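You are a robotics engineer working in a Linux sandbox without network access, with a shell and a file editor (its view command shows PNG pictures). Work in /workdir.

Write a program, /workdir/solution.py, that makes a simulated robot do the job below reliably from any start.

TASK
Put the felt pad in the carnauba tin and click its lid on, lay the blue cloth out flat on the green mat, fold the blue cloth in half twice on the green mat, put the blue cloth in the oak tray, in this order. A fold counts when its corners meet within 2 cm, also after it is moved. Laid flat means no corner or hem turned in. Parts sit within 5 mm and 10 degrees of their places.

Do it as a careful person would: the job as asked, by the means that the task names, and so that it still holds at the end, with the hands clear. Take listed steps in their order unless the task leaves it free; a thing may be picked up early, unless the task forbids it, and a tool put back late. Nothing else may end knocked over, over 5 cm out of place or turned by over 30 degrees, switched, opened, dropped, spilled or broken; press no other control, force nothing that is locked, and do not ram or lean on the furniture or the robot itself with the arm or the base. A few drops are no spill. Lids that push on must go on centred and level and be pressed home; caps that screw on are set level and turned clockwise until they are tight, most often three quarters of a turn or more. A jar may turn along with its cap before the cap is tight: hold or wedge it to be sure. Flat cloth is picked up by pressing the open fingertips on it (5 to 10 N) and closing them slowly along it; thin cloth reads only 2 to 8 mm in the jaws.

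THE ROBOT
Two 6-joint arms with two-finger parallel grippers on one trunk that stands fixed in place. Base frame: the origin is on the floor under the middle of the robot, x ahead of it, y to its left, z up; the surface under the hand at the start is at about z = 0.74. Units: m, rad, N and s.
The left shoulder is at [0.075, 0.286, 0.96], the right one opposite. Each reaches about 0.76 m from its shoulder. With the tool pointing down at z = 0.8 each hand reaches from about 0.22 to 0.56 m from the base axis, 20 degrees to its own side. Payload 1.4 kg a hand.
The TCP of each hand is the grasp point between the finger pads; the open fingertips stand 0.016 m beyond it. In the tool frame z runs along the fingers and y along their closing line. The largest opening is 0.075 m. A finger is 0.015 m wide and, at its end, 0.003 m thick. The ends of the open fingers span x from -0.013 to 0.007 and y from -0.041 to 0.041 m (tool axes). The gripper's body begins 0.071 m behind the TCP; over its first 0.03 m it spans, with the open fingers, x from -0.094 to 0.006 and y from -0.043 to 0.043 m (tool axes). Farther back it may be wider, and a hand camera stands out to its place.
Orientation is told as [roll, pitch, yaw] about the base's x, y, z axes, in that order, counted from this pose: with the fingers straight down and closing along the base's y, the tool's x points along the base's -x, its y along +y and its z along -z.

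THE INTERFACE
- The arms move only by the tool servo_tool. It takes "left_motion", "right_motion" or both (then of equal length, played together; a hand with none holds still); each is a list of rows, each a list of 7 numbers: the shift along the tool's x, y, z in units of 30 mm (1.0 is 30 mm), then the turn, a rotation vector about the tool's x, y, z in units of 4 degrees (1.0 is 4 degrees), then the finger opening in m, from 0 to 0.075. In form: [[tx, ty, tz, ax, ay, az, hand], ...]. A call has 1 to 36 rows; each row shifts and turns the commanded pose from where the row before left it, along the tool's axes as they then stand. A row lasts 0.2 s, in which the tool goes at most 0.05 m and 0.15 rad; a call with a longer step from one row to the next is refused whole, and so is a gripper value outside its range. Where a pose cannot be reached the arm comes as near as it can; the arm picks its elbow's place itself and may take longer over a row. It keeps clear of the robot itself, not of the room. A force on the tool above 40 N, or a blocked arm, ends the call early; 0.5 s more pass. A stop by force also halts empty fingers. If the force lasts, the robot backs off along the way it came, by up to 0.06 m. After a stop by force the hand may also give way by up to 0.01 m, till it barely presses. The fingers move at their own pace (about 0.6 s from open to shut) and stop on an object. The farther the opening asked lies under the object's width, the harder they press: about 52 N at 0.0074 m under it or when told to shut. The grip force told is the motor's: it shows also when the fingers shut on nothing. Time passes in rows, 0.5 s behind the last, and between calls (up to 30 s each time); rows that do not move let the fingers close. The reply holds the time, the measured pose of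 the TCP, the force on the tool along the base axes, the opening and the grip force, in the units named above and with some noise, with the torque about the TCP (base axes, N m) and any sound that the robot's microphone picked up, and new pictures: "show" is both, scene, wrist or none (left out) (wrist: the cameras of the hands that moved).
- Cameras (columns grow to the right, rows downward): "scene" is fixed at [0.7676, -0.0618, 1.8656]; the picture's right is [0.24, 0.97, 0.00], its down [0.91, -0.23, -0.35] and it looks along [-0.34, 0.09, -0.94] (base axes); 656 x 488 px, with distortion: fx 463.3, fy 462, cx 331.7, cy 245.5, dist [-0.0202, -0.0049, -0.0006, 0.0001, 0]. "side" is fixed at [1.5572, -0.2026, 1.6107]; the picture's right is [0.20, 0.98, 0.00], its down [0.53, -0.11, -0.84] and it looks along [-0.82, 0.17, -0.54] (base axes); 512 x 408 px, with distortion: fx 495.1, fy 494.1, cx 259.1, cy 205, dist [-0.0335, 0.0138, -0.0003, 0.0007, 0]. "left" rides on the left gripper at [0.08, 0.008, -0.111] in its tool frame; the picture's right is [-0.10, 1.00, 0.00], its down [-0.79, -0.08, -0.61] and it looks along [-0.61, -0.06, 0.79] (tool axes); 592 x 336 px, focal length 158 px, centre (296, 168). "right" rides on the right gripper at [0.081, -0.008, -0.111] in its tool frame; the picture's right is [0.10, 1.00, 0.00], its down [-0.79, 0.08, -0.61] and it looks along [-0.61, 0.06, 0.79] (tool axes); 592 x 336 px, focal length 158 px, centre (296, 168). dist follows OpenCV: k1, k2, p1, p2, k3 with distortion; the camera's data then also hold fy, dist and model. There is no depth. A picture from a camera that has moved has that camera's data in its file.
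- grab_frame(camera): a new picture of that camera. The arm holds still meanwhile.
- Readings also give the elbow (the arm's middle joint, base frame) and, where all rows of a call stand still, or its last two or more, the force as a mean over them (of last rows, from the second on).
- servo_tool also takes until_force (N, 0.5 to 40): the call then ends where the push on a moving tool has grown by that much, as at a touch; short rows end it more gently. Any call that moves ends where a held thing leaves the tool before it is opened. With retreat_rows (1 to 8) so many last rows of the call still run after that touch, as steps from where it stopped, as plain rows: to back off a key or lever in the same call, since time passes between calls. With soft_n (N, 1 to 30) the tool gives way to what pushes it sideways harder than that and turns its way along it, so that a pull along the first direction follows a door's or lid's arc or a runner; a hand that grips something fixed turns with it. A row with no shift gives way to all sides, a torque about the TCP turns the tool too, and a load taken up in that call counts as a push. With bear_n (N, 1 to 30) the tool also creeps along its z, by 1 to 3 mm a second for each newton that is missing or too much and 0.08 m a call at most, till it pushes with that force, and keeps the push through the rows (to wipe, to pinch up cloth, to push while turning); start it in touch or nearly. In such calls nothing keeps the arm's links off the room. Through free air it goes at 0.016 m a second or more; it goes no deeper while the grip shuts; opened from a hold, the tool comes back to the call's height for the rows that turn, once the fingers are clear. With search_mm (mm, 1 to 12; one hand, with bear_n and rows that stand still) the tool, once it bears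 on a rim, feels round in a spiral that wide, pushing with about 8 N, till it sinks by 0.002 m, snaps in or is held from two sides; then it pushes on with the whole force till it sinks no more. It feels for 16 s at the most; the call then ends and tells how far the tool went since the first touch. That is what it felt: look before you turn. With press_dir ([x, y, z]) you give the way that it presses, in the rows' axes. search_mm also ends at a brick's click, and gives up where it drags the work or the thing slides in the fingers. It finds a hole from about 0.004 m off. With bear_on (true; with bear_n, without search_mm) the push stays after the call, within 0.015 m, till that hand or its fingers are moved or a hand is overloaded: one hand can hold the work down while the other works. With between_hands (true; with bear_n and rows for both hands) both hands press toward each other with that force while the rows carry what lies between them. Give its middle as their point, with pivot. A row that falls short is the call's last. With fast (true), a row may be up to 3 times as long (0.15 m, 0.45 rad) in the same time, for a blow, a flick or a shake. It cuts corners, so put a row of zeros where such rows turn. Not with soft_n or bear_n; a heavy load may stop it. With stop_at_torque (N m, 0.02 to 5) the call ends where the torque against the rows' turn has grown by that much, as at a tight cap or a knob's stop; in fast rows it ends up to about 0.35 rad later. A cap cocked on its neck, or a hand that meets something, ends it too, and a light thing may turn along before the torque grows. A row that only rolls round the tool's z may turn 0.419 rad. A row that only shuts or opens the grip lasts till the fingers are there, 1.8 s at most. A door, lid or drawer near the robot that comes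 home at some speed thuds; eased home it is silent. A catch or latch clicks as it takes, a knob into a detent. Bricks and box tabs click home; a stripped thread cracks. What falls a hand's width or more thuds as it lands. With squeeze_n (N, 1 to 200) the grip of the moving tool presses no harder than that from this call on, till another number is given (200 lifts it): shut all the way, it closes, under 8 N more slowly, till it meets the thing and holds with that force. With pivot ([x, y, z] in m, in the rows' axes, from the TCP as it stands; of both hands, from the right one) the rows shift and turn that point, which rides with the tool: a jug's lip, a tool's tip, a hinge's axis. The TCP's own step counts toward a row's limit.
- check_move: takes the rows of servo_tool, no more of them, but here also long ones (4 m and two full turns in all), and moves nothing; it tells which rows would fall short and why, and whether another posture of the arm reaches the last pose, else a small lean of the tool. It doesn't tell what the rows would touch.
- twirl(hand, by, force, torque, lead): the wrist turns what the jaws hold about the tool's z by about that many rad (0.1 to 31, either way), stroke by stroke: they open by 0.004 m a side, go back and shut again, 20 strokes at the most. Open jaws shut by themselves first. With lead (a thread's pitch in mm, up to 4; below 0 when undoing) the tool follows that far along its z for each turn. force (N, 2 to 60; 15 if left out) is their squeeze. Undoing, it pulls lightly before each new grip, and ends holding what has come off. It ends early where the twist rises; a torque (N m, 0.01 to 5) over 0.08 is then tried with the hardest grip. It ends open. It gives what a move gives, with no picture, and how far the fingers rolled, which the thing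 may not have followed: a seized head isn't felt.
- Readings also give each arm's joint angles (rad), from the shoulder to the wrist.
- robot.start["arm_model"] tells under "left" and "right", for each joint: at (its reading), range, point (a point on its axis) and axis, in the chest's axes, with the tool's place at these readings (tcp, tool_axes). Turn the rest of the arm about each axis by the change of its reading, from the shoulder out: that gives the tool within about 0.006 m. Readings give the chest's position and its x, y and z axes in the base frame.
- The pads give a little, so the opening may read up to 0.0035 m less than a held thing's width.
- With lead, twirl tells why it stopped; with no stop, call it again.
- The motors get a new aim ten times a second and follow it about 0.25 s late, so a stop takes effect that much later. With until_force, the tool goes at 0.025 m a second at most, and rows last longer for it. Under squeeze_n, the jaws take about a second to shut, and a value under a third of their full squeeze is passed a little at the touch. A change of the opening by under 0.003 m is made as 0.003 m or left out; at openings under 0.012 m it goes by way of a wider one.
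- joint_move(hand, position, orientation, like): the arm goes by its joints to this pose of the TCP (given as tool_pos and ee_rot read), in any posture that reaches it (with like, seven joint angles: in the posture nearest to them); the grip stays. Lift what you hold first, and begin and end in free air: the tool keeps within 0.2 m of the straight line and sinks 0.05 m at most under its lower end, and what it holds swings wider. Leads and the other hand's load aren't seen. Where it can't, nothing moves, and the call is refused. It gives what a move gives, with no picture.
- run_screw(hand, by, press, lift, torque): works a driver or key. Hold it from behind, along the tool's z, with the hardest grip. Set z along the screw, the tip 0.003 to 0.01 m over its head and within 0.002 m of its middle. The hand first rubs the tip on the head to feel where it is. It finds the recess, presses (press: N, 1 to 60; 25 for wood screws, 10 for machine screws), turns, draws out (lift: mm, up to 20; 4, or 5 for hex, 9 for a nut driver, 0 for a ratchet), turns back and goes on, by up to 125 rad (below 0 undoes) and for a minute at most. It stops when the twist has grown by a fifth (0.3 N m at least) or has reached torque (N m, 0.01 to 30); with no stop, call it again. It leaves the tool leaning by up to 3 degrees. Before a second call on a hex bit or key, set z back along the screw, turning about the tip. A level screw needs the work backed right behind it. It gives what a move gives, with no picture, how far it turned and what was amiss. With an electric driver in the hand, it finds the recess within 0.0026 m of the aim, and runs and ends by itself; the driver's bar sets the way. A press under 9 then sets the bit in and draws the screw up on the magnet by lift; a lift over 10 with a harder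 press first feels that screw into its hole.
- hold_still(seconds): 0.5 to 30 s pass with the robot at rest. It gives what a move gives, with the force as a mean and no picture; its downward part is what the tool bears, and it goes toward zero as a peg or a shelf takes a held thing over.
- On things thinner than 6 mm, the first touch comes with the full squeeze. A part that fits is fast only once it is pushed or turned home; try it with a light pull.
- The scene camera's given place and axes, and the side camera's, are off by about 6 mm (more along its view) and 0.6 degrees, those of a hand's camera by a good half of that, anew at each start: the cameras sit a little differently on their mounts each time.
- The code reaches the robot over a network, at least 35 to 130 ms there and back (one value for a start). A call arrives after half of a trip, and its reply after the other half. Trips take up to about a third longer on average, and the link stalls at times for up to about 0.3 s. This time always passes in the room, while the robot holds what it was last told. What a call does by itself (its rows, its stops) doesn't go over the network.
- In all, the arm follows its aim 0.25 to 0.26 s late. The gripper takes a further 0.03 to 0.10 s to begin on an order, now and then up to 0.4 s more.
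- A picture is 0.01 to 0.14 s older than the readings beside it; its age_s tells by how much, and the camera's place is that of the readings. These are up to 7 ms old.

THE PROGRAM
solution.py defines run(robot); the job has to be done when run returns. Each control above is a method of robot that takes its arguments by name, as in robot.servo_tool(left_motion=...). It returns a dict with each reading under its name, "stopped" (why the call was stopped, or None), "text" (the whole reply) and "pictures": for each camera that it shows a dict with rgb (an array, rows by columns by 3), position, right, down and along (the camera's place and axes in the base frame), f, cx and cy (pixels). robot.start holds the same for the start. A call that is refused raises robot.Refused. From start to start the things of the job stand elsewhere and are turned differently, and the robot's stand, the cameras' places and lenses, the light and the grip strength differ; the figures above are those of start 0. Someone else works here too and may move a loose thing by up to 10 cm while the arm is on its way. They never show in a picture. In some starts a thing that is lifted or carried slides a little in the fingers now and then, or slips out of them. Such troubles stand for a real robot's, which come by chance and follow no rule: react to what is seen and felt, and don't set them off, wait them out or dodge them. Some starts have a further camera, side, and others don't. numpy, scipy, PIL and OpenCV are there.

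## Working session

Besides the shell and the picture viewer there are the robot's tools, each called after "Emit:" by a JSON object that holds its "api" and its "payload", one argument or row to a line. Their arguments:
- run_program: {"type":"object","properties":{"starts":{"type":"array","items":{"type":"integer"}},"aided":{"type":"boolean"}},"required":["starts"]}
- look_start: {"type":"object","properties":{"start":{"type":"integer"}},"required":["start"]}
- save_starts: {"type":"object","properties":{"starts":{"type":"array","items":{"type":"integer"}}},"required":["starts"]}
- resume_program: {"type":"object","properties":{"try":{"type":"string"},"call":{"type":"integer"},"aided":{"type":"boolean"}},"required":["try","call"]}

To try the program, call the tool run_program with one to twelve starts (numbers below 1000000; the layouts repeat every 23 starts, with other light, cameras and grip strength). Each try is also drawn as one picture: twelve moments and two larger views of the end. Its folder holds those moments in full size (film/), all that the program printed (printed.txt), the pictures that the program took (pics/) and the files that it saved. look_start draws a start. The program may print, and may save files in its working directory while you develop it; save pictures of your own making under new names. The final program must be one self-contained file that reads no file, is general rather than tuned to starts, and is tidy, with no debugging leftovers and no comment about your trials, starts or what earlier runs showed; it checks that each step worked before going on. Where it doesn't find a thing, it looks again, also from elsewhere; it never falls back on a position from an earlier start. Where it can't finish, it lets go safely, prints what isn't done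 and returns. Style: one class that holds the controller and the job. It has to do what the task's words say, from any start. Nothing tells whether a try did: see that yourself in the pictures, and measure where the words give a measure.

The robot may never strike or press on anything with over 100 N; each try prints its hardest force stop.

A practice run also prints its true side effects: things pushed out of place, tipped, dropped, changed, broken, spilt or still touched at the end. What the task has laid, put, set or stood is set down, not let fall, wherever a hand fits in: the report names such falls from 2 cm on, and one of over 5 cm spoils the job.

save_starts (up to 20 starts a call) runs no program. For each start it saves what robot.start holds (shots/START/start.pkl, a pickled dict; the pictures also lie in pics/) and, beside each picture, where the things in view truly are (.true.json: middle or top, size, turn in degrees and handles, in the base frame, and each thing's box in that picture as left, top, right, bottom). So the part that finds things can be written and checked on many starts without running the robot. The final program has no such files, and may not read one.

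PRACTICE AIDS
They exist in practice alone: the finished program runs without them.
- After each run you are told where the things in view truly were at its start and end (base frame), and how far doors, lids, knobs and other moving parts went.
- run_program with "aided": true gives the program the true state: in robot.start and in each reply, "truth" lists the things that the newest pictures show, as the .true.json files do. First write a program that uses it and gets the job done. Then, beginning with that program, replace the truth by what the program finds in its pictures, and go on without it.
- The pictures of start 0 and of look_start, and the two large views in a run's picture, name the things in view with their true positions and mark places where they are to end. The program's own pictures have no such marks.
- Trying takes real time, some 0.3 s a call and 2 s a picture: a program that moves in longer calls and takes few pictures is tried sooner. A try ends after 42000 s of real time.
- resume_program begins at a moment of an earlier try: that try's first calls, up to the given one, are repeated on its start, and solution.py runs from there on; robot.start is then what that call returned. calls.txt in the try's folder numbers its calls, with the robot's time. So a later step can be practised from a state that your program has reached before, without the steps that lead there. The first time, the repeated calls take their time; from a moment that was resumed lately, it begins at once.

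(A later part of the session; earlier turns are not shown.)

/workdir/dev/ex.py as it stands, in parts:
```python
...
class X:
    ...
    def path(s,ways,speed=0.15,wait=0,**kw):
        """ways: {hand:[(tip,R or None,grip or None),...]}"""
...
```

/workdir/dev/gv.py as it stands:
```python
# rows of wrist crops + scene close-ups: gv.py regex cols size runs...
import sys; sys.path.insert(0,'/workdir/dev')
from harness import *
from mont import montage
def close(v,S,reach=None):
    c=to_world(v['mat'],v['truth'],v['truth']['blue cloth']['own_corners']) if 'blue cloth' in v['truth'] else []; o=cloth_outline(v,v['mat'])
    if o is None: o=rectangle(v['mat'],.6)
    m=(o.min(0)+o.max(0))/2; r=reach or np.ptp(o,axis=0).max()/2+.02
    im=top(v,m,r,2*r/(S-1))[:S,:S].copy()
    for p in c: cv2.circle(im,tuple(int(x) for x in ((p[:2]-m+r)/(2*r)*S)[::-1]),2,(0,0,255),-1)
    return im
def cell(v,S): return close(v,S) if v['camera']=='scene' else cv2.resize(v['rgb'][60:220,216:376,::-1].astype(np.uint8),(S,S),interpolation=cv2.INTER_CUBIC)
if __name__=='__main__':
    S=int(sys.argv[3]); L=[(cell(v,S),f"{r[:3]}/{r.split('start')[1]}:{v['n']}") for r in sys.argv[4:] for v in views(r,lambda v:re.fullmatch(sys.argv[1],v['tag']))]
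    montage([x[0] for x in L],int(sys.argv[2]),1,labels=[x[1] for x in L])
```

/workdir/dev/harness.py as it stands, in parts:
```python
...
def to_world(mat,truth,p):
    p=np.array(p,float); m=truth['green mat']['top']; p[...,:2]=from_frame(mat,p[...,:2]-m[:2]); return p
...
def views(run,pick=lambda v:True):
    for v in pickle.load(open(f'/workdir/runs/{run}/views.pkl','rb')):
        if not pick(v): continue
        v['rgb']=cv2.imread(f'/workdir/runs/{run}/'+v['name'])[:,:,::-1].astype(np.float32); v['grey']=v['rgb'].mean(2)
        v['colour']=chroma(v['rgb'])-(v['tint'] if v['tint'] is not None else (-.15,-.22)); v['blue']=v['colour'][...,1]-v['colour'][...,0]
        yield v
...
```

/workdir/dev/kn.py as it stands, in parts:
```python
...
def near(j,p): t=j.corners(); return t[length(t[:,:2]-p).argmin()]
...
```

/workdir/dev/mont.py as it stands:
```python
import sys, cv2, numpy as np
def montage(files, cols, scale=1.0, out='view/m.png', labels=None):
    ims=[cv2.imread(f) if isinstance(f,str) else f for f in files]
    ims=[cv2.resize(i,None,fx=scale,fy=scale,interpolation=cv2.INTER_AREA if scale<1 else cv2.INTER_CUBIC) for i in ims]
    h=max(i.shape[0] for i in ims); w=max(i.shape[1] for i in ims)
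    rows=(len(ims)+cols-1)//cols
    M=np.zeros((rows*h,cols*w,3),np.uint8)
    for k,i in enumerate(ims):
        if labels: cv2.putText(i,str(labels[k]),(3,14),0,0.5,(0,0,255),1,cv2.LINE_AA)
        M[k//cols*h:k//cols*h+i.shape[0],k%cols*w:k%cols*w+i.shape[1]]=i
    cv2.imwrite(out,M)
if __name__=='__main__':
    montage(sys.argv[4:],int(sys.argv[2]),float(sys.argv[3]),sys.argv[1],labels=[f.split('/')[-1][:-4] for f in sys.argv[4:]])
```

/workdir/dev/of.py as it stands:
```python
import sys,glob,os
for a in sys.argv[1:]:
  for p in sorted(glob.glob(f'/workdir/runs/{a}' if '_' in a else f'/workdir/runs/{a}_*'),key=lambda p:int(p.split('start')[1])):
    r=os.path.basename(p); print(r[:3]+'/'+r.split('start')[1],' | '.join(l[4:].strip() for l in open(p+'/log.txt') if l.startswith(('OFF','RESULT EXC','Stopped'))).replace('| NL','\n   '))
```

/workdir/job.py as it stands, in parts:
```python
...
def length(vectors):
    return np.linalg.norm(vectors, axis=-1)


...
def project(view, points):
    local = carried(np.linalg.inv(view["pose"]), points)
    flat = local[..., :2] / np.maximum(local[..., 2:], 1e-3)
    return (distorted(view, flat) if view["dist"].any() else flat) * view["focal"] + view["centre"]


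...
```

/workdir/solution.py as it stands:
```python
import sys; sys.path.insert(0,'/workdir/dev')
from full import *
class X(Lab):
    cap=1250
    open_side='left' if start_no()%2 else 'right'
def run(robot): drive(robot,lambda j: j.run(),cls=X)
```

```bash
cd /workdir; python dev/of.py 174 | sed 's/ | / /g'
```

```text
174/1 t86 [0,0,18] 3H34% 3~a36% 3H37% ~1?a41% 3~a67% 21a6 NP5 
    #193 t341 z[1,5,5,5] 1.0 mid l3 r1 f1 #219 [[4,5,3],[-1,5,5]] m4 sw #226  m4 nip [[2,20,10],[0,18,-4]] laid [[61,8],[54,11]] w3.8/18 w3.8/19 rel [[-78,9,20],[-81,2,10]] st [[-90,-1,13],[-92,-2,7]] #268 saw 33 n62 s[3,-7] =77/77 [[-7,4,3],[-36,6,21],[-77,-8,7]] st [[2,6,12],[-65,-32,8]] #284 saw 24 n80 s[4,-4] =80/80 [[-6,4,4],[1,8,11],[-77,-12,9]] the corners of the cloth do not meet ~H17% xH36% xxa43% 31a47% 32a26(.38o/18u60o) 01a27(.29o/.42o) 32a31(.24o/.48o) 01a26(.26o/16u48o) 32a20(.23o/.49o) S29(.23o/.42o) 01a33(../.38o) 32a10 S12 FP9 NP4 
    #532 t1048 z[12,1,1,11] 0.95 mid l2 r10 f1 #555 [] m53 the first fold is crooked 32a8 S10 FP7(../16u.) NP5 
    #600 t1175 z[12,1,1,11] 0.96 mid l2 r1 f1 #626 [[-4,13,17],[-3,-17,2]] m7 sw #633  m6 nip [[-7,27,9],[-1,33,-7]] laid [[44,11],[59,7]] w3.5/18 w9.3/22 rel [[-19,23,20],[-47,24,15]] st [[-19,20,21],[-48,20,15]] #674 saw 54 n70 s[20,12] =50/52 [[9,-9,1],[-11,15,16],[-35,15,16]] st [[-14,20,15],[-38,22,15]] #690 saw 57 n76 s[22,8] =48/51 [[8,-9,0],[-12,13,16],[-36,12,16]] the corners of the cloth do not meet LT EXC Exception('cap')
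174/2 t83 [0,0,18] xH26% ~0a37% 30a33(../42o.) 21+a11 FP5 NP6 FP3 
    #186 t326 z[1,1,5,1] 0.97 mid l1 r0 f1 #209 [[2,-7,6],[-2,-10,1]] m7 sw #216  m9 nip [[2,10,-4],[0,16,-3]] laid [[56,13],[46,16]] w5.2/5 w10.1/25 rel [[-38,-6,12],[-24,-5,25]] st [[-27,-11,17],[4,-5,10]] #254 saw 13 n88 s[-7,-5] =20/26 [[-9,2,5],[-9,-17,17],[5,-6,10]] STOW li 20 li 20 w4.6 #287 saw 17 n83 s[-9,-16] =15/19 [[0,-1,6],[-5,-8,16],[10,-6,10]] DONE t550
174/3 t94 [0,0,18] 3H36% 32?a65% 01a16 S11 NP7 FP5 NP3 
    #181 t310 z[1,2,1,3] 0.97 mid l1 r1 f1 #207 [[0,6,4],[2,5,2]] m5 sw #214  m4 nip [[-7,17,-4],[-4,15,-12]] laid [[50,15],[45,17]] w8.4/19 w5.3/8 rel [[-5,3,11],[-39,3,12]] st [[-5,2,11],[-35,6,12]] #254 saw 23 n84 s[-2,4] =23/26 [[-6,2,3],[-5,4,9],[-22,5,11]] the corners of the cloth do not meet xH17% xH27% x2a45% 01a53% 03a20(../33u27o) FP23(../38u30o) S23(../38u30o) NP17(../43u.) S15(../28u.) S14(../39u.) S15(../28u.) FP17(../44u.) 12U14(37o./..) S15 S15 03U28(../32o25o) 12a9 S14(.18u/..) S12 NP11 FP7 NP4 
    #517 t1019 z[7,3,5,1] 0.96 mid l0 r7 f1 #543 [[5,3,5],[-8,-5,2]] m9 sw #550  m8 nip [[-10,25,6],[-16,29,-6]] laid [[59,11],[61,3]] w3.8/18 w3.4/14 rel [[-52,26,23],[-58,26,22]] st [[-10,26,4],[-62,19,21]] #592 saw 32 n85 s[16,-2] =65/68 [[1,-11,2],[-6,20,3],[-58,15,22]] the corners of the cloth do not meet 3H37% 0~?a33% 2H38% LT EXC Exception('cap')
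174/6 t90 [0,0,18] 3H33% ~xa56% 21+a22(../.22o) S19(../.23o) 30+U26 21+a10 S15 FP8 NP6 
    #252 t424 z[10,1,5,2] 0.97 mid l6 r0 f1 #273 [[13,-12,4],[-6,-11,9]] m11 the first fold is crooked 3H30% 31a49% xxa45% 31+a17(51u./..) S18(52u./..) 21++U39(16o./73o49o) 30a12 NP7 FP5 
    #447 t781 z[3,19,1,2] 0.97 mid l-7 r-2 f1 #470 [] m46 the first fold is crooked 30+a18(.25o/..) NP9 FP6 
    #511 t895 z[7,10,1,3] 0.97 mid l-6 r-3 f1 #536 [] m45 the first fold is crooked 30+?a29(39o./..) 21a13 NP4 FP5 
    #596 t1046 z[6,11,1,1] 0.97 mid l-5 r-2 f1 #620 [[-13,2,2],[-6,7,12]] m8 sw #627  m8 nip [[-1,9,11],[-1,11,-4]] laid [[50,38],[53,26]] w3.4/15 w10.0/20 rel [[-18,-11,12],[-32,-13,19]] st [[-14,-15,12],[-29,-20,16]] #670 saw 28 n82 s[9,-15] =32/37 [[4,-11,1],[-14,-14,13],[-28,-9,20]] the corners of the cloth do not meet xH20% 2H41% 10a17(../.20o) LT EXC Exception('cap')
174/9 t86 [0,0,18] 3H33% 3~a56% 30a39(../.60o) 3~a42(../45o.) 01a11(.20o/..) NP7 FP7 01a10(.17o/..) NP8 FP7 
    #231 t418 z[8,5,5,9] 0.99 mid l1 r0 f1 #257 [[0,-2,12],[-5,-2,7]] m9 sw #264  m8 nip [[-2,10,-2],[-4,18,-5]] laid [[54,14],[53,11]] w7.0/2 w4.5/55 rel [[-13,0,15],[-60,6,10]] st [[-14,1,15],[-60,4,11]] #314 saw 25 n85 s[-5,1] =57/57 [[1,-2,6],[-11,2,18],[-54,10,14]] the corners of the cloth do not meet xH41% 02++a55% 32+a27(.68o/.45u) 01a39(16o63o/.35u) 32a18(16o./..) S13 S13 01U43(../32o31o) 32+a11 NP6 FP6 
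    #511 t957 z[1,1,2,9] 0.97 mid l2 r1 f1 #534 [[1,2,5],[-2,11,0]] m4 sw #541  m4 nip [[0,14,1],[1,13,4]] laid [[47,7],[58,8]] w3.4/19 w9.5/25 rel [[-43,9,23],[-47,5,24]] st [[-14,11,22],[-24,5,14]] #584 saw 25 n92 s[11,-1] =17/21 [[4,0,-2],[-6,14,11],[-9,5,14]] the corners of the cloth do not meet xH37% x~a46% 3xa49% 01a11(../19u.) LT EXC Exception('cap')
174/12 t94 [0,0,18] xH22% ~0a37% 10a37(.46o/33o19o) 23a35(.31o/.16u) 10a39(.18o/.18o) 23a40(.17o/.26o) 10a31(.31o/..) 23a42(../.20u) 10a37 23a44(.20u/.24u) 10a34(.20o/.18u) 23a35(.18u/.17u) 10a32(.21u/..) 2H31% 2xa28% 2H28% 2xa28% 2H27% 2xa25% 2H22% 2~a53% 10a31(22u19u/16u34o) 23a44(35u./..) 10a31(35u21o/19u.) 23a41(33u21o/.34o) 10a29(33u18o/.20o) 23?a37(44u17o/..) 10a31(36u24o/..) 23a39(45u27u/..) LT EXC Exception('cap')
174/13 t80 [0,0,18] 3+H37% ~1?a39% 32a36% 31a48% 21a47% 3H36% 3x?a40% ~3a55% 23a22(.25u/..) S14 NP7 FP6 
    #292 t529 z[6,1,19,3] 0.96 mid l-2 r5 f1 #319 [[-10,-3,11],[-9,3,7]] m7 sw #326  m4 nip [[0,-1,8],[-14,16,-4]] laid [[69,4],[66,-3]] w5.0/2 w8.4/17 rel [[-14,4,21],[-29,5,35]] st [[4,7,-3],[-19,8,25]] #367 saw 31 n88 s[5,3] =18/29 [[-2,-6,7],[3,3,0],[-15,1,23]] the corners of the cloth do not meet xH22% xH30% x~a46% 20+a42% 21a17(../.53u) S18(16o./.41u) S18(16o./.45u) 21U36(.62o/33o21o) 30a13(.46o/..) S15(.37o/..) 21U22(58o43o/.50u) S23(58o43o/.50u) 21U36(.53o/26o22o) 30a12(.38o/..) S19(.51o/..) S19(.44o/..) 21U23(39o45o/.54o) LT EXC Exception('cap')
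174/15 t90 [0,0,18] 3H34% 31a62% 21+a11 NP4 FP3 
    #169 t271 z[1,2,5,8] 0.97 mid l2 r0 f1 #194 [[3,-1,3],[-1,-1,2]] m5 sw #201  m5 nip [[0,18,5],[-1,5,6]] laid [[53,9],[55,8]] w4.1/17 w9.4/12 rel [[-12,6,21],[-19,0,15]] st [[-3,10,12],[-21,0,14]] #248 saw 12 n74 s[8,-3] =17/20 [[1,0,3],[-3,10,14],[-16,0,12]] st [[-8,7,13],[-15,-7,11]] #264 saw 11 n76 s[6,-1] =18/20 [[2,0,2],[-2,10,14],[-16,2,12]] STOW li 18 w6.4 the cloth is not folded square 3H34% 31a39% xH33% x2a43% 32a36(35u38u/18o17o) 01?a38% 0xa63% 12a15(30o20o/..) S15(31o19o/..) 12U49(41o64o/.48u) 03a18(../16u.) FP17(../27u18u) NP5 
    #528 t952 z[1,6,1,1] 0.96 mid l2 r-2 f1 #554 [[2,5,0],[-2,-7,4]] m5 sw #561  m5 nip [[0,20,9],[-8,19,-3]] laid [[52,11],[57,9]] w3.5/13 w4.6/18 rel [[-74,4,11],[-76,6,2]] st [[-81,-8,5],[-77,-6,3]] #608 saw 18 n81 s[5,-1] =46/50 [[5,-2,1],[-31,-10,18],[-40,-7,21]] STOW li 41 li 41 w4.6 #640 saw 17 n82 s[-8,0] =31/39 [[7,0,0],[-5,-7,25],[-21,-13,23]] DONE t1156
174/17 t89 [0,0,18] 3+H44% ~~a53% 21a27(27o./42o.) 30a19(../33o.) FP4 NP3 
    #187 t316 z[1,3,1,2] 0.99 mid l2 r-3 f1 #210 [[1,1,2],[-3,5,1]] m4 sw #217  m3 nip [[0,16,-2],[-3,14,-10]] laid [[55,11],[50,7]] w8.3/18 w3.6/14 rel [[-9,8,11],[-42,4,19]] st [[-9,7,13],[-38,5,17]] #259 saw 16 n58 s[4,3] =25/29 [[-3,-2,1],[-9,6,10],[-25,3,14]] st [[-9,6,4],[-27,-1,15]] #275 saw 25 n66 s[1,3] =25/29 [[-1,-2,1],[-6,7,7],[-24,6,15]] the corners of the cloth do not meet xH22% ~x+a23% 3H25% 2~a38% 21a64% 01+a39(116o./..) S39(115o./..) 32U38(45o64o/..) 01+a24 S23 NP6 FP4 
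    #521 t910 z[20,1,1,8] 0.96 mid l-1 r0 f1 #547 [[-6,-10,18],[1,4,0]] m6 sw #554  m8 nip [[7,4,17],[-3,6,11]] laid [[51,16],[55,14]] w12.6/31 w12.2/23 rel [[-32,-11,30],[-51,-9,27]] st [[-19,-14,16],[-48,-4,17]] #597 saw 24 n57 s[-4,4] =46/49 [[4,-3,0],[-14,-17,14],[-40,-16,17]] st [[-14,-15,13],[-36,-22,18]] #614 saw 20 n58 s[-2,2] =44/47 [[2,-3,0],[-15,-14,13],[-39,-16,18]] the corners of the cloth do not meet xH18% ~+H15% x?H17% xH17% ~H35% x1a48% LT EXC Exception('cap')
174/18 t86 [0,0,18] 2H35% ~xa59% 30a16(../.22u) FP9(../.29o) S8 S10 21+U21(../19o29o) S26(../33o36o) 30+a13 NP6 FP5 
    #245 t437 z[6,1,1,4] 0.96 mid l0 r5 f1 #271 [[-3,15,1],[-17,-11,2]] m12 the first fold is crooked 3H36% 30a13 FP5 NP3 
    #325 t580 z[2,1,5,1] 0.97 mid l0 r3 f1 #350 [[1,-1,3],[16,-2,3]] m6 sw #357  m7 nip [[2,20,4],[-7,0,-16]] laid [[53,12],[50,18]] w3.5/14 w4.3/20 rel [[-65,-1,5],[-64,-17,5]] st [[-67,-8,5],[-62,-21,8]] #399 saw 31 n71 s[4,0] =62/64 [[-4,10,0],[19,-7,3],[-42,-20,18]] st [[25,6,5],[-5,-37,26]] #415 saw 29 n71 s[-3,9] =52/56 [[-3,11,0],[21,-4,5],[-28,-20,26]] the corners of the cloth do not meet xH31% xxa46% 02+a29(.20o/.71u) 12a21(../.26u) NP12 S10 S15 NP7 FP5 
    #547 t999 z[11,1,7,4] 0.95 mid l1 r0 f1 #572 [[-1,4,4],[5,6,2]] m6 sw #579  m6 nip [[2,22,12],[1,15,3]] laid [[47,10],[51,10]] w9.8/21 w3.8/14 rel [[-14,11,21],[-30,3,18]] st [[-7,12,11],[-31,1,16]] #625 saw 19 n80 s[1,13] =27/30 [[4,-1,5],[-1,12,14],[-20,9,19]] STOW li 29 li 29 w6.7 the cloth is not folded square x+?H23% LT EXC Exception('cap')
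174/20 t87 [0,0,18] 2H39% ~xa61% 30+a7 S14 NP5 FP5 NP4 
    #184 t299 z[5,1,2,1] 0.96 mid l3 r1 f1 #210 [[-3,8,0],[2,-7,6]] m5 sw #217  m5 nip [[-1,15,6],[-1,16,-4]] laid [[55,10],[46,15]] w3.4/12 w3.9/13 rel [[-5,7,16],[-36,4,18]] st [[-8,7,16],[-36,2,17]] #267 saw 33 n79 s[7,12] =40/44 [[-6,4,1],[-10,10,16],[-38,11,18]] the corners of the cloth do not meet xH22% xH30% 13a44% 12a43% 3H23% 31a31% ~1?a35% 31?a37% ~1a56(.40u/16o79o) 32?a28(.24o/..) 32+a34 01a12 S10 S15(../.16o) 32U29(../34o36o) 01a11 NP4 FP4 
    #618 t1089 z[2,10,1,1] 0.97 mid l2 r-8 f1 #642 [] m51 the first fold is crooked 01+a19(31o./..) NP8(18o./..) FP6 
    #685 t1202 z[3,6,1,3] 0.96 mid l-2 r-6 f1 #711 [[-1,-5,1],[4,7,0]] m3 sw #718  m4 nip [[-4,16,-5],[-3,18,-6]] laid [[48,17],[43,17]] w3.9/13 w10.4/16 rel [[-2,-7,18],[-38,-1,15]] st [[-3,-7,18],[-35,1,13]] #762 saw 16 n84 s[2,-2] =20/25 [[-6,3,1],[-2,-4,15],[-20,2,14]] STOW li 22 w6.7 #785 saw 24 n92 s[-19,1] =24/29 [[0,-1,19],[-3,-2,29],[-12,19,15]] the corners of the cloth do not meet LT EXC Exception('cap')
174/22 t87 [0,0,18] 3H41% 3~a46% 32a45% 3xa44% 32a44% 1H28% 1xa56% 03a12 S8 NP5 FP5 
    #277 t465 z[3,18,4,4] 0.95 mid l2 r1 f1 #303 [[14,13,3],[0,2,7]] m4 sw #310  m4 nip [[0,14,9],[0,14,-5]] laid [[41,-1],[56,10]] w3.6/14 w4.0/14 rel [[-3,5,17],[-11,7,21]] st [[0,6,15],[-9,11,16]] #351 saw 17 n59 s[-9,-5] =18/22 [[14,12,5],[5,11,18],[-3,15,13]] st [[-4,4,16],[-12,3,11]] #367 saw 10 n63 s[-23,-2] =18/22 [[13,12,4],[5,11,18],[-2,14,12]] the corners of the cloth do not meet xH19% 3H17% 1H32% 1xa52% 23a28(61u./..) S28(61u./..) 10U39(46u68o/27o.) 23a24(../22o.) FP15(../20o.) NP11(../18o.) S11 FP10 NP6 
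    #559 t987 z[6,1,5,16] 0.96 mid l1 r-7 f1 #583 [] m52 the first fold is crooked 10+a15 S8 FP8 NP6 
    #636 t1128 z[7,1,3,13] 0.95 mid l-5 r-2 f1 #659 [[13,-2,1],[-8,11,20]] m7 sw #666  m8 nip [[-3,-1,23],[-10,18,-13]] laid [[54,8],[53,12]] w3.6/14 w4.0/20 rel [[-4,-7,8],[-62,4,22]] st [[-4,-5,9],[-21,9,18]] #708 saw 11 n58 s[0,-7] =10/21 [[-1,3,0],[-5,-1,10],[-9,3,18]] st [[-2,-3,10],[-10,1,10]] #724 saw 16 n87 s[0,-2] =12/18 [[-2,2,0],[-6,-2,11],[-12,3,14]] STOW li 12 li 12 li 12 li 12 li 12 the corner of the folded cloth could not be taken LT EXC Exception('cap')
```

```bash
cd /workdir; python dev/gv.py 'ar|st' 8 160 174_start1 174_start3 174_start9 174_start20
```

```text
(no output)
```

View /workdir/view/m.png

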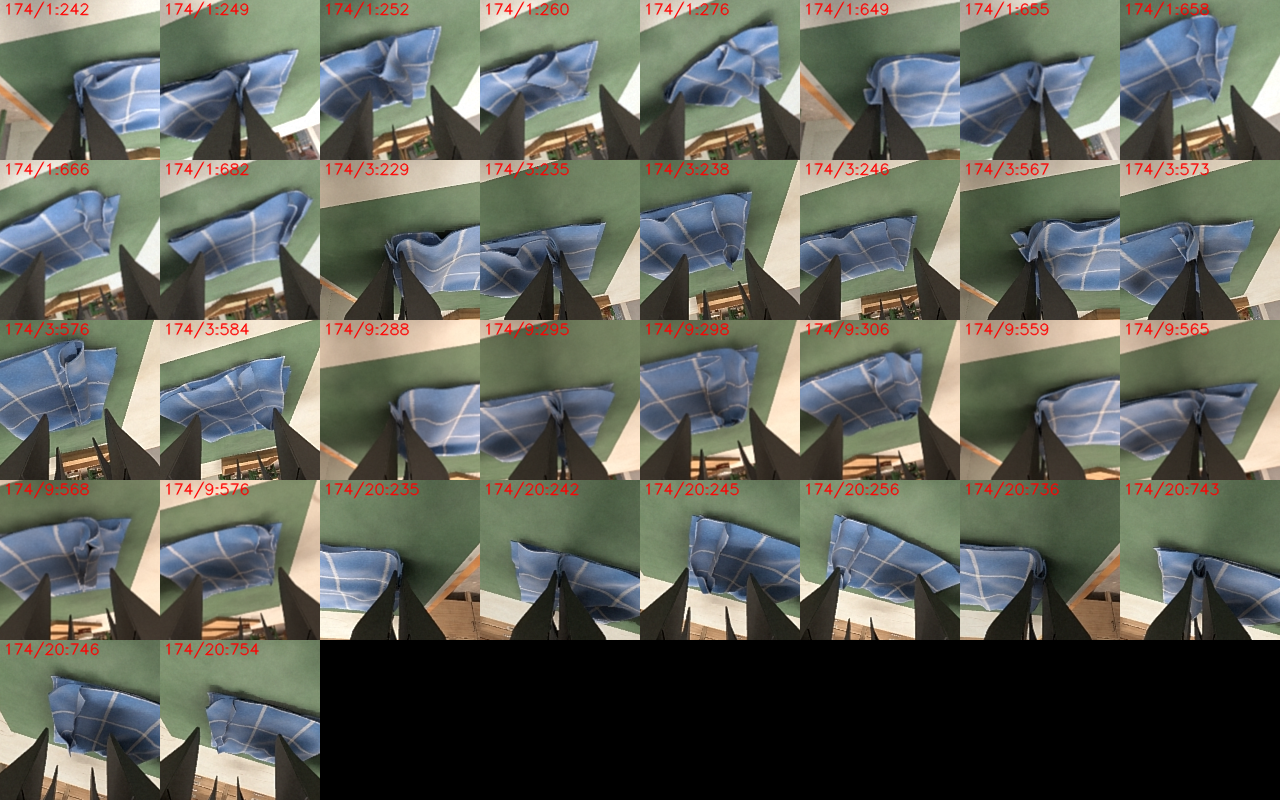

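```bash
cd /workdir; ls -t dev | head -60 | tr '\n' ' '; echo; ls -d src_old*; for n in $(seq 120 166); do for d in runs/${n}_*; do c=$(ls -d runs/${n}_* | wc -l); [ $c -gt 1 ] && continue; echo "$(basename $d): $(grep -v '^import\|^from full\|^def run' $d/solution.py | tr '\n' ';' | tr -s ' ' | cut -c1-110) => $(grep '^OFF' $d/log.txt 2>/dev/null | tail -1 | cut -c5-90)"; done; done
```

```text
__pycache__ full.py e.py t.py ga.py li.py ls.py show.sh lf.py cf.py zz.py harness.py st.py sh.py sc.py t1.py tp.py kn.py zc.py cl.py pv.py lip.py ten.py zt.py arch.py wv.py tk.py rv.py av.py al.py squares.pkl spr.py of.py bar.py ed.py sv.py wg.py cv.py par.py tl.py pe.py pick.py f1v.py sq.py batch_full.py pw.py sp.py fold2.py gv.py fold1.py fv.py fl.py fv2.py reach2.py lay.py kp2.py kp.py fr.py cal5.py cal4.py 
src_old_064
src_old_067
src_old_068
src_old_093
src_old_101
src_old_147
src_old_157
src_old_167
120_start107: from arch import *; => #368 cl saw 4 =201 [200,21,20]
121_start102: from arch import *; => #258 cl saw 13 =200 [192,59,7]
122_start107: from arch import *; => off [[-273,40,-57],[-271,43,-55],[42,15,-56],[41,18,-49]] w40.0 g0 w39.8 g0
123_start5: from arch import *;V=[dict(first=True),dict(pre=1)]; => hang [187,142,183,127] w9.5 g21 w4.2 g22
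124_start5: from arch import *;V=[dict(first=True),dict(pre=1)]; => hang [152,132,141,136] w10.6 g29 w3.9 g20
125_start11: from arch import *;V=[dict(first=True),dict(pre=1)]; => #222 se saw 65 =63 [38,61,2]
126_start11: from arch import *;V=[dict(first=True),dict(pre=1)]; => #224 se saw 27 =28 [12,25,8]
127_start11: from ten import *; => #273 te saw 11 =22 [9,8,21]
128_start102: from ten import *; => #319 te saw 34 =28 [4,26,23]
129_start102: from arch import *; => #264 va saw 24 =29 [11,24,16]
130_start11: from arch import *; => #220 va saw 36 =32 [7,32,10]
131_start5: from arch import *; => #244 va saw 32 =30 [6,27,10]
132_start102: from ten import *; => #323 de saw 36 =31 [10,25,17]
133_start5: from ten import *; => #301 de saw 48 =48 [4,47,14]
134_start5: from arch import *;V=[dict(),dict(pre=(.022,),lean=.6,steps=(.018,.008,.0048,.0016))]; => #255 va saw 26 =21 [6,20,10]
135_start5: from arch import *;V=[dict(),dict(pre=(.022,),lean=.6,steps=(.018,.008,.0048,.0016))]; => #257 va saw 19 =26 [6,20,16]
136_start5: from arch import *; => laid [171,182,162,157]
137_start11: from arch import *; => #219 va saw 29 =48 [22,43,13]
138_start102: from arch import *; => #263 va saw 58 =58 [27,53,10]
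139_start102: from ten import *; => #309 hi saw 8 =65 [63,27,0]
140_start5: from ten import *; => #291 hi saw 24 =21 [6,21,6]
141_start11: from ten import *; => #266 hi saw 11 =35 [35,14,5]
142_start5: from cl import *; => #241 cl saw 30 =39 [29,12,32]
143_start11: from cl import *; => #219 cl saw 52 =53 [3,43,32]
144_start102: from cl import *; => #265 cl saw 23 =27 [19,8,21]
145_start5: from lip import *; => laid [210,140,212,128]
146_start102: from lip import *; => L [[5,1,1],[24,-25,10],[10,-2,8]]
147_start200: """Packs a waxing kit away: pad into the tin, lid on, cloth laid flat, folded twice, into the tray.;;The mat's => 
148_start102: from cl import *; => #263 cl saw 10 =108 [78,74,9]
149_start5: from cl import *; => #245 cl saw 11 =24 [20,16,10]
150_start102: from cl import *; => #265 cl saw 9 =23 [9,19,15]
151_start5: from cl import *; => #251 cl saw 25 =21 [13,15,13]
152_start11: from cl import *; => #221 cl saw 27 =27 [9,24,20]
153_start200: from kn import *; => [[353,-290],[675,-290],[675,36],[353,31]] [[676,37,741],[356,28,750],[353,-288,741],[6
154_start200: from kn import *; => 8 [20,26,20]
155_start200: from kn import *; => 20 [6,11,21]
156_start200: from kn import *; => wait [24,-7,1] [-9,-7,4] w38.1 g0 w37.9 g0
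158_start16: def exp(j):; r='157_start16'; st=state_at(r,193); for k in('errors','mat','spot','tray'): setattr(j,k,st[k]);  => every row is in reach
159_start5: def peek(j,tag):; tip=j.square.tip; g=j.grip_at('left',tip._replace(yaw=-1.57),0,.45); j.travel({'left':shifte => #161 ex saw 10 =25 [[1,1,5],[-6,0,16],[-23,-6,7]]
160_start5: from sc import *;def exp(j):; o=j.see_cloth(); j.fold_over(four_corners(o)[0]); j.see_square(np.pi/4); => swept [[150,2],[150,3]]
161_start5: from sc import *;def exp(j):; o=j.see_cloth(); j.fold_over(four_corners(o)[0]); j.see_square(np.pi/4); => #167 ex saw 9 =125 [[1,2,5],[-1,0,16],[-119,-33,5]]
162_start5: from sc import *;def exp(j):; o=j.see_cloth(); j.fold_over(four_corners(o)[0]); j.see_square(np.pi/4); => #171 ex saw 21 =34 [[-9,17,3],[-5,11,6],[-30,14,6]]
163_start5: from sh import *;def exp(j):; o=j.see_cloth(); j.fold_over(four_corners(o)[0]); j.see_square(np.pi/4); => #183 ex saw 8 =20 [[1,1,4],[8,-1,14],[6,-10,16]]
164_start5: def exp(j):; o=j.see_cloth(); j.fold_over(four_corners(o)[0]); j.see_square(np.pi/4); j.stow_cloth(); => 
165_start5: def exp(j):; o=j.see_cloth(); j.fold_over(four_corners(o)[0]); j.see_square(np.pi/4); j.stow_cloth(); => DONE t385
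166_start5: from ga import *; => #228 tr saw 10 n80 =17 [[8,-9,3],[11,7,5],[10,6,10]]
```

```bash
cd /workdir; cat dev/arch.py | cut -c1-220 | head -48; echo ======; cat dev/sc.py | cut -c1-200 | head -30; for r in 134 135 137 138 130 131; do python dev/of.py $r | cut -c1-420; done
```

```text
from full import *
HALF={102:('098',236),104:('098',381),107:('098',344),11:('069',194),5:('069',219),1:('069',223),0:('069',166)}
def half_state(): r,n=HALF[start_no()]; return ('%s_start%d'%(r,start_no()),n)
def mv(j,tag,*cams):
    for c in cams: j.look(c,'ar'); j.views[-1]['label']=tag
    print('OFF',tag,S((j.corners()-j.before)[j.order()][:,0]))
def trial(j):
    c=four_corners(j.see_cloth())[0]; tips=halving_line(j.scene,c); H=tips['left']
    g=j.grip_at('right',H._replace(yaw=tips['right'].yaw),.035,.4)
    j.travel({'left':scooping(at_height(H.place+[.05,.035],TABLE+.01),PINCH)},opening=PINCH)
    j.hover({'right':g},WIDE_PINCH)
    for f in (3,6,9):
        j.go('right',g,pushing('right',g,-f*UP),rows=2)
        j.shut_slowly('right',opening=.042); mv(j,'f%d'%f,'left','scene')
        j.go('right',pushing('right',g,-3*UP)); j.go('right',None,opening=WIDE_PINCH,rows=5); mv(j,'back','left')
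    j.withdraw('right')
def hl(j,tag,*cams):
    for c in cams: j.look(c,'ar'); j.views[-1]['label']=tag
    print('OFF',tag,S(length(j.corners()-j.tip('left'))[j.order()]),'w%.1f g%.0f'%(j.width('left')*1000,j.squeeze('left')))
def two(j,inset=.018,op=WIDE_PINCH,lean=.45,more=.004,tilt=.7):
    c=four_corners(j.see_cloth())[0]; tips=halving_line(j.scene,c)
    assert j.pinch(tips,inset,op,lean); mv(j,'nip'); hl(j,'nip','left','right')
    end=max(.37,j.mat[0]-.17); way=j.laying(HALVING,end+.23,np.array([end,c[:,1].mean()])); gap=line_between(j.grips)[2]+more
    j.carry(j.hoisting(way[0][0],gap,way[0][1]+.025)); hl(j,'hang','left','right')
    j.carry([j.lined_up(p,np.pi/2,gap,h,tilt) for p,h in way],.12); hl(j,'laid','left')
    j.set_down(*SIDE,opening=.024); j.see_square(np.pi/4)
def var(j,inset=.018,op=WIDE_PINCH,lean=.45,more=.004,tilt=.7,force=6.5,hard=False,step=.0059):
    c=four_corners(j.see_cloth())[0]; tips=halving_line(j.scene,c); j.did=None
    g={h:j.grip_at(h,t,inset,lean) for h,t in tips.items()}; j.hover(g,op)
    j.sweep(g,{h:pushing(h,p,-force*UP) for h,p in g.items()},rows=2); a={h:j.tip(h) for h in SIDE}
    j.sweep(dict.fromkeys(SIDE),opening=.008,rows=int((op-.008)/step),squeeze_n=200)
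    if hard: j.sweep(dict.fromkeys(SIDE),opening=0.)
    else: j.tighten(g,7)
    print('OFF press',S([a[h][0]-g[h][0,3] for h in SIDE]),'drift',S([j.tip(h)[0]-a[h][0] for h in SIDE]))
    j.sweep(raised(g,.002)); j.tighten(g,3); j.sweep(raised(g,.02),rows=2); j.mark('nip')
    end=max(.37,j.mat[0]-.17); way=j.laying(HALVING,end+.23,np.array([end,c[:,1].mean()])); gap=line_between(j.grips)[2]+more
    j.carry(j.hoisting(way[0][0],gap,way[0][1]+.025)); j.mark('hang')
    j.carry([j.lined_up(p,np.pi/2,gap,h,tilt) for p,h in way],.12); j.mark('laid')
    j.set_down(*SIDE,opening=.024); j.see_square(np.pi/4)
def cyc(j,V):
    c=four_corners(j.see_cloth())[0]; tips=halving_line(j.scene,c); j.did=None; o=j.order()
    def X(): j.look('scene','ar'); return (j.corners()-j.before)[o][:,0]*[1,1,-1,-1]
    for v in V:
        p=dict(inset=.018,op=WIDE_PINCH,lean=.45,force=6.5,step=.0059)|v
        g={h:j.grip_at(h,t,p['inset'],p['lean']) for h,t in tips.items()}; j.hover(g,p['op']); a=X()
        j.sweep(g,{h:pushing(h,q,-p['force']*UP) for h,q in g.items()},rows=2); out=[]
        j.sweep(dict.fromkeys(SIDE),opening=.012,rows=int((p['op']-.012)/p['step']),squeeze_n=200); b=X(); j.look('left','ar'); j.views[-1]['label']=str(v)
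        j.sweep({h:pushing(h,q,-3*UP) for h,q in g.items()}); j.sweep(dict.fromkeys(SIDE),opening=OPEN,rows=8); d=X()
======
from full import *
def peek(j,tag):
    tip=j.square.tip; g=j.grip_at('left',tip._replace(yaw=-1.57),0,.45); j.travel({'left':shifted(g,[0,.025,.015])},opening=OPEN,rest=1); j.look('left','ar'); j.views[-1]['label']=tag; j.park()
class Sc(Lab):
    def mk(s,tag,both=False):
        for h in (SIDE if both else ['left']): s.look(h,'ar'); s.views[-1]['label']=tag
        t=s.corners()[s.order()]-s.tip('left'); print('OFF',tag,S(t[2:]),*['w%.1f/%.0f'%(s.width(h)*1000,s.squeeze(h)) for h in SIDE])
    def fold_over(self, corners, depth=.024, op=.031, g1=.019, g2=.0115, tilt=.6, force=6, lean=.45, over=.0):
        self.half0=self.before
        along = unit(corners[1] + corners[2] - corners[0] - corners[3])
        across = {hand: heading(bearing(along) - side * np.pi / 2) for hand, side in SIDE.items()}
        def grips_at(places):
            return {hand: self.grip_at(hand,Tip(place + (depth-op/2) * along, np.pi, across[hand], bearing(across[hand])),.016,lean) for hand, place in zip(SIDE, places)}
        def close_up(*indices):
            return [outer_corners(self.look(hand), corner_tip(corners, index), TABLE + 0.004).mean(axis=0) for hand, index in zip(SIDE, indices)]
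        def station(places, back, height):
            return {hand: placed(self.grips[hand], at_height(place - back * along + 0.016 * across[hand], TABLE + height)) for hand, place in zip(SIDE, places)}
        self.hover(grips_at(corners[[3,0]]),op); grips=grips_at(close_up(3,0)); self.hover(grips,op)
        def rocked(gap,t):
            return {h: shifted(tilted(p,bearing(along),-t),at_height(along*(op/2-gap/2*np.cos(t)),(gap/2+.003)*np.sin(t))) for h,p in grips.items()}
        self.sweep(grips,pressed(grips,force),rows=2); self.mk('press')
        self.sweep(pressed(rocked(g1,0),force),opening=g1,rows=3,squeeze_n=200); self.mk('push')
        self.play({h:[(self.as_read(h,pressed(rocked(g,t),force)[h]),g) for g,t in np.linspace([g1,0],[g2,tilt],6)[1:]] for h in SIDE}); self.mk('tilt',1)
        self.sweep(pressed(rocked(.006,tilt),2),opening=.006,rows=4)
        self.tighten(SIDE,7); self.mk('shut')
        self.sweep(raised(grips,.02),rows=3); self.mk('nip',1)
        ends = corners[[2, 1]]
        if self.carry([station(ends, back, height) for back, height in ((0.28, 0.05), (0.22, 0.07), (0.15, 0.07))], 0.1):
            ends, tuck = close_up(2, 1), .017-over
            if self.carry([station(ends, tuck + 0.012, 0.03), station(ends, tuck, 0.014)], 0.1):
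134/5 30 [21,22,21,22] g1 | 18 [25,28,23,24] g0 | 12 [24,28,23,25] g6 | 8 [25,29,21,24] g0 | 5 [25,32,22,25] g23 | 2 [25,32,22,25] g4 | free [25,32,22,25] g5 | nip [141,132,139,138] | hang [153,140,143,138] w4.5 g5 w3.9 g20 | laid [155,139,143,141] | #255 va saw 26 =21 [6,20,10]
135/5 in [26,27,22,24] g0 | out [6,7,1,4] g0 | 18 [35,36,24,26] g2 | 8 [36,38,25,28] g11 | 5 [36,38,25,28] g11 | 2 [36,38,26,28] g11 | free [36,39,25,28] g7 | nip [128,123,136,137] | hang [148,137,149,140] w7.8 g0 w3.4 g19 | laid [147,133,147,142] | #257 va saw 19 =26 [6,20,16]
137/11 in [26,26,28,27] g0.3 | nip [134,134,144,139] | hang [180,167,187,173] w15.0 g0 w4.0 g20 | laid [169,140,182,170] | #219 va saw 29 =48 [22,43,13]
138/102 in [29,25,22,25] g1.9 | nip [137,134,138,135] | hang [144,141,155,143] w13.7 g2 w3.7 g16 | laid [128,107,151,141] | #263 va saw 58 =58 [27,53,10]
130/11 nip [136,136,144,139] | hang [143,144,155,133] w3.6 g14 w4.0 g19 | laid [137,132,153,143] | #220 va saw 36 =32 [7,32,10]
131/5 nip [144,135,148,140] | hang [160,143,161,144] w3.4 g10 w3.9 g21 | laid [152,137,156,144] | #244 va saw 32 =30 [6,27,10]
```

```bash
cd /workdir; cat > dev/zp.py <<'E'
# zoom wrist pictures on the true corners: zp.py regex cols runs(with :n,n)
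import sys; sys.path.insert(0,'/workdir/dev')
from harness import *
from mont import montage
L=[];N=[]
for a in sys.argv[3:]:
    r,_,ns=a.partition(':')
    for v in views(r,lambda v:re.fullmatch(sys.argv[1],v['tag']) and v['camera']!='scene' and (not ns or str(v['n']) in ns.split(','))):
        T=to_world(v['mat'],v['truth'],v['truth']['blue cloth']['own_corners']); P=project(v,T); near=length(T-v['pose'][:3,3]); P=P[near<near.min()+.07]
        c=np.clip((P.min(0)+P.max(0))/2,[40,30],[552,306]).astype(int)
        im=cv2.resize(v['rgb'][c[1]-30:c[1]+30,c[0]-40:c[0]+40,::-1].astype(np.uint8),None,fx=4,fy=4,interpolation=cv2.INTER_LANCZOS4)
        L.append(im); N.append(f"{r.split('start')[1]}:{v['n']} {v.get('label','')}")
montage(L,int(sys.argv[2]),1,labels=N)
E
python dev/zp.py 'ar|st' 4 174_start20:235,242,245,256,736,743,746,754 174_start3:229,235,238,246
```

```text
(no output)
```

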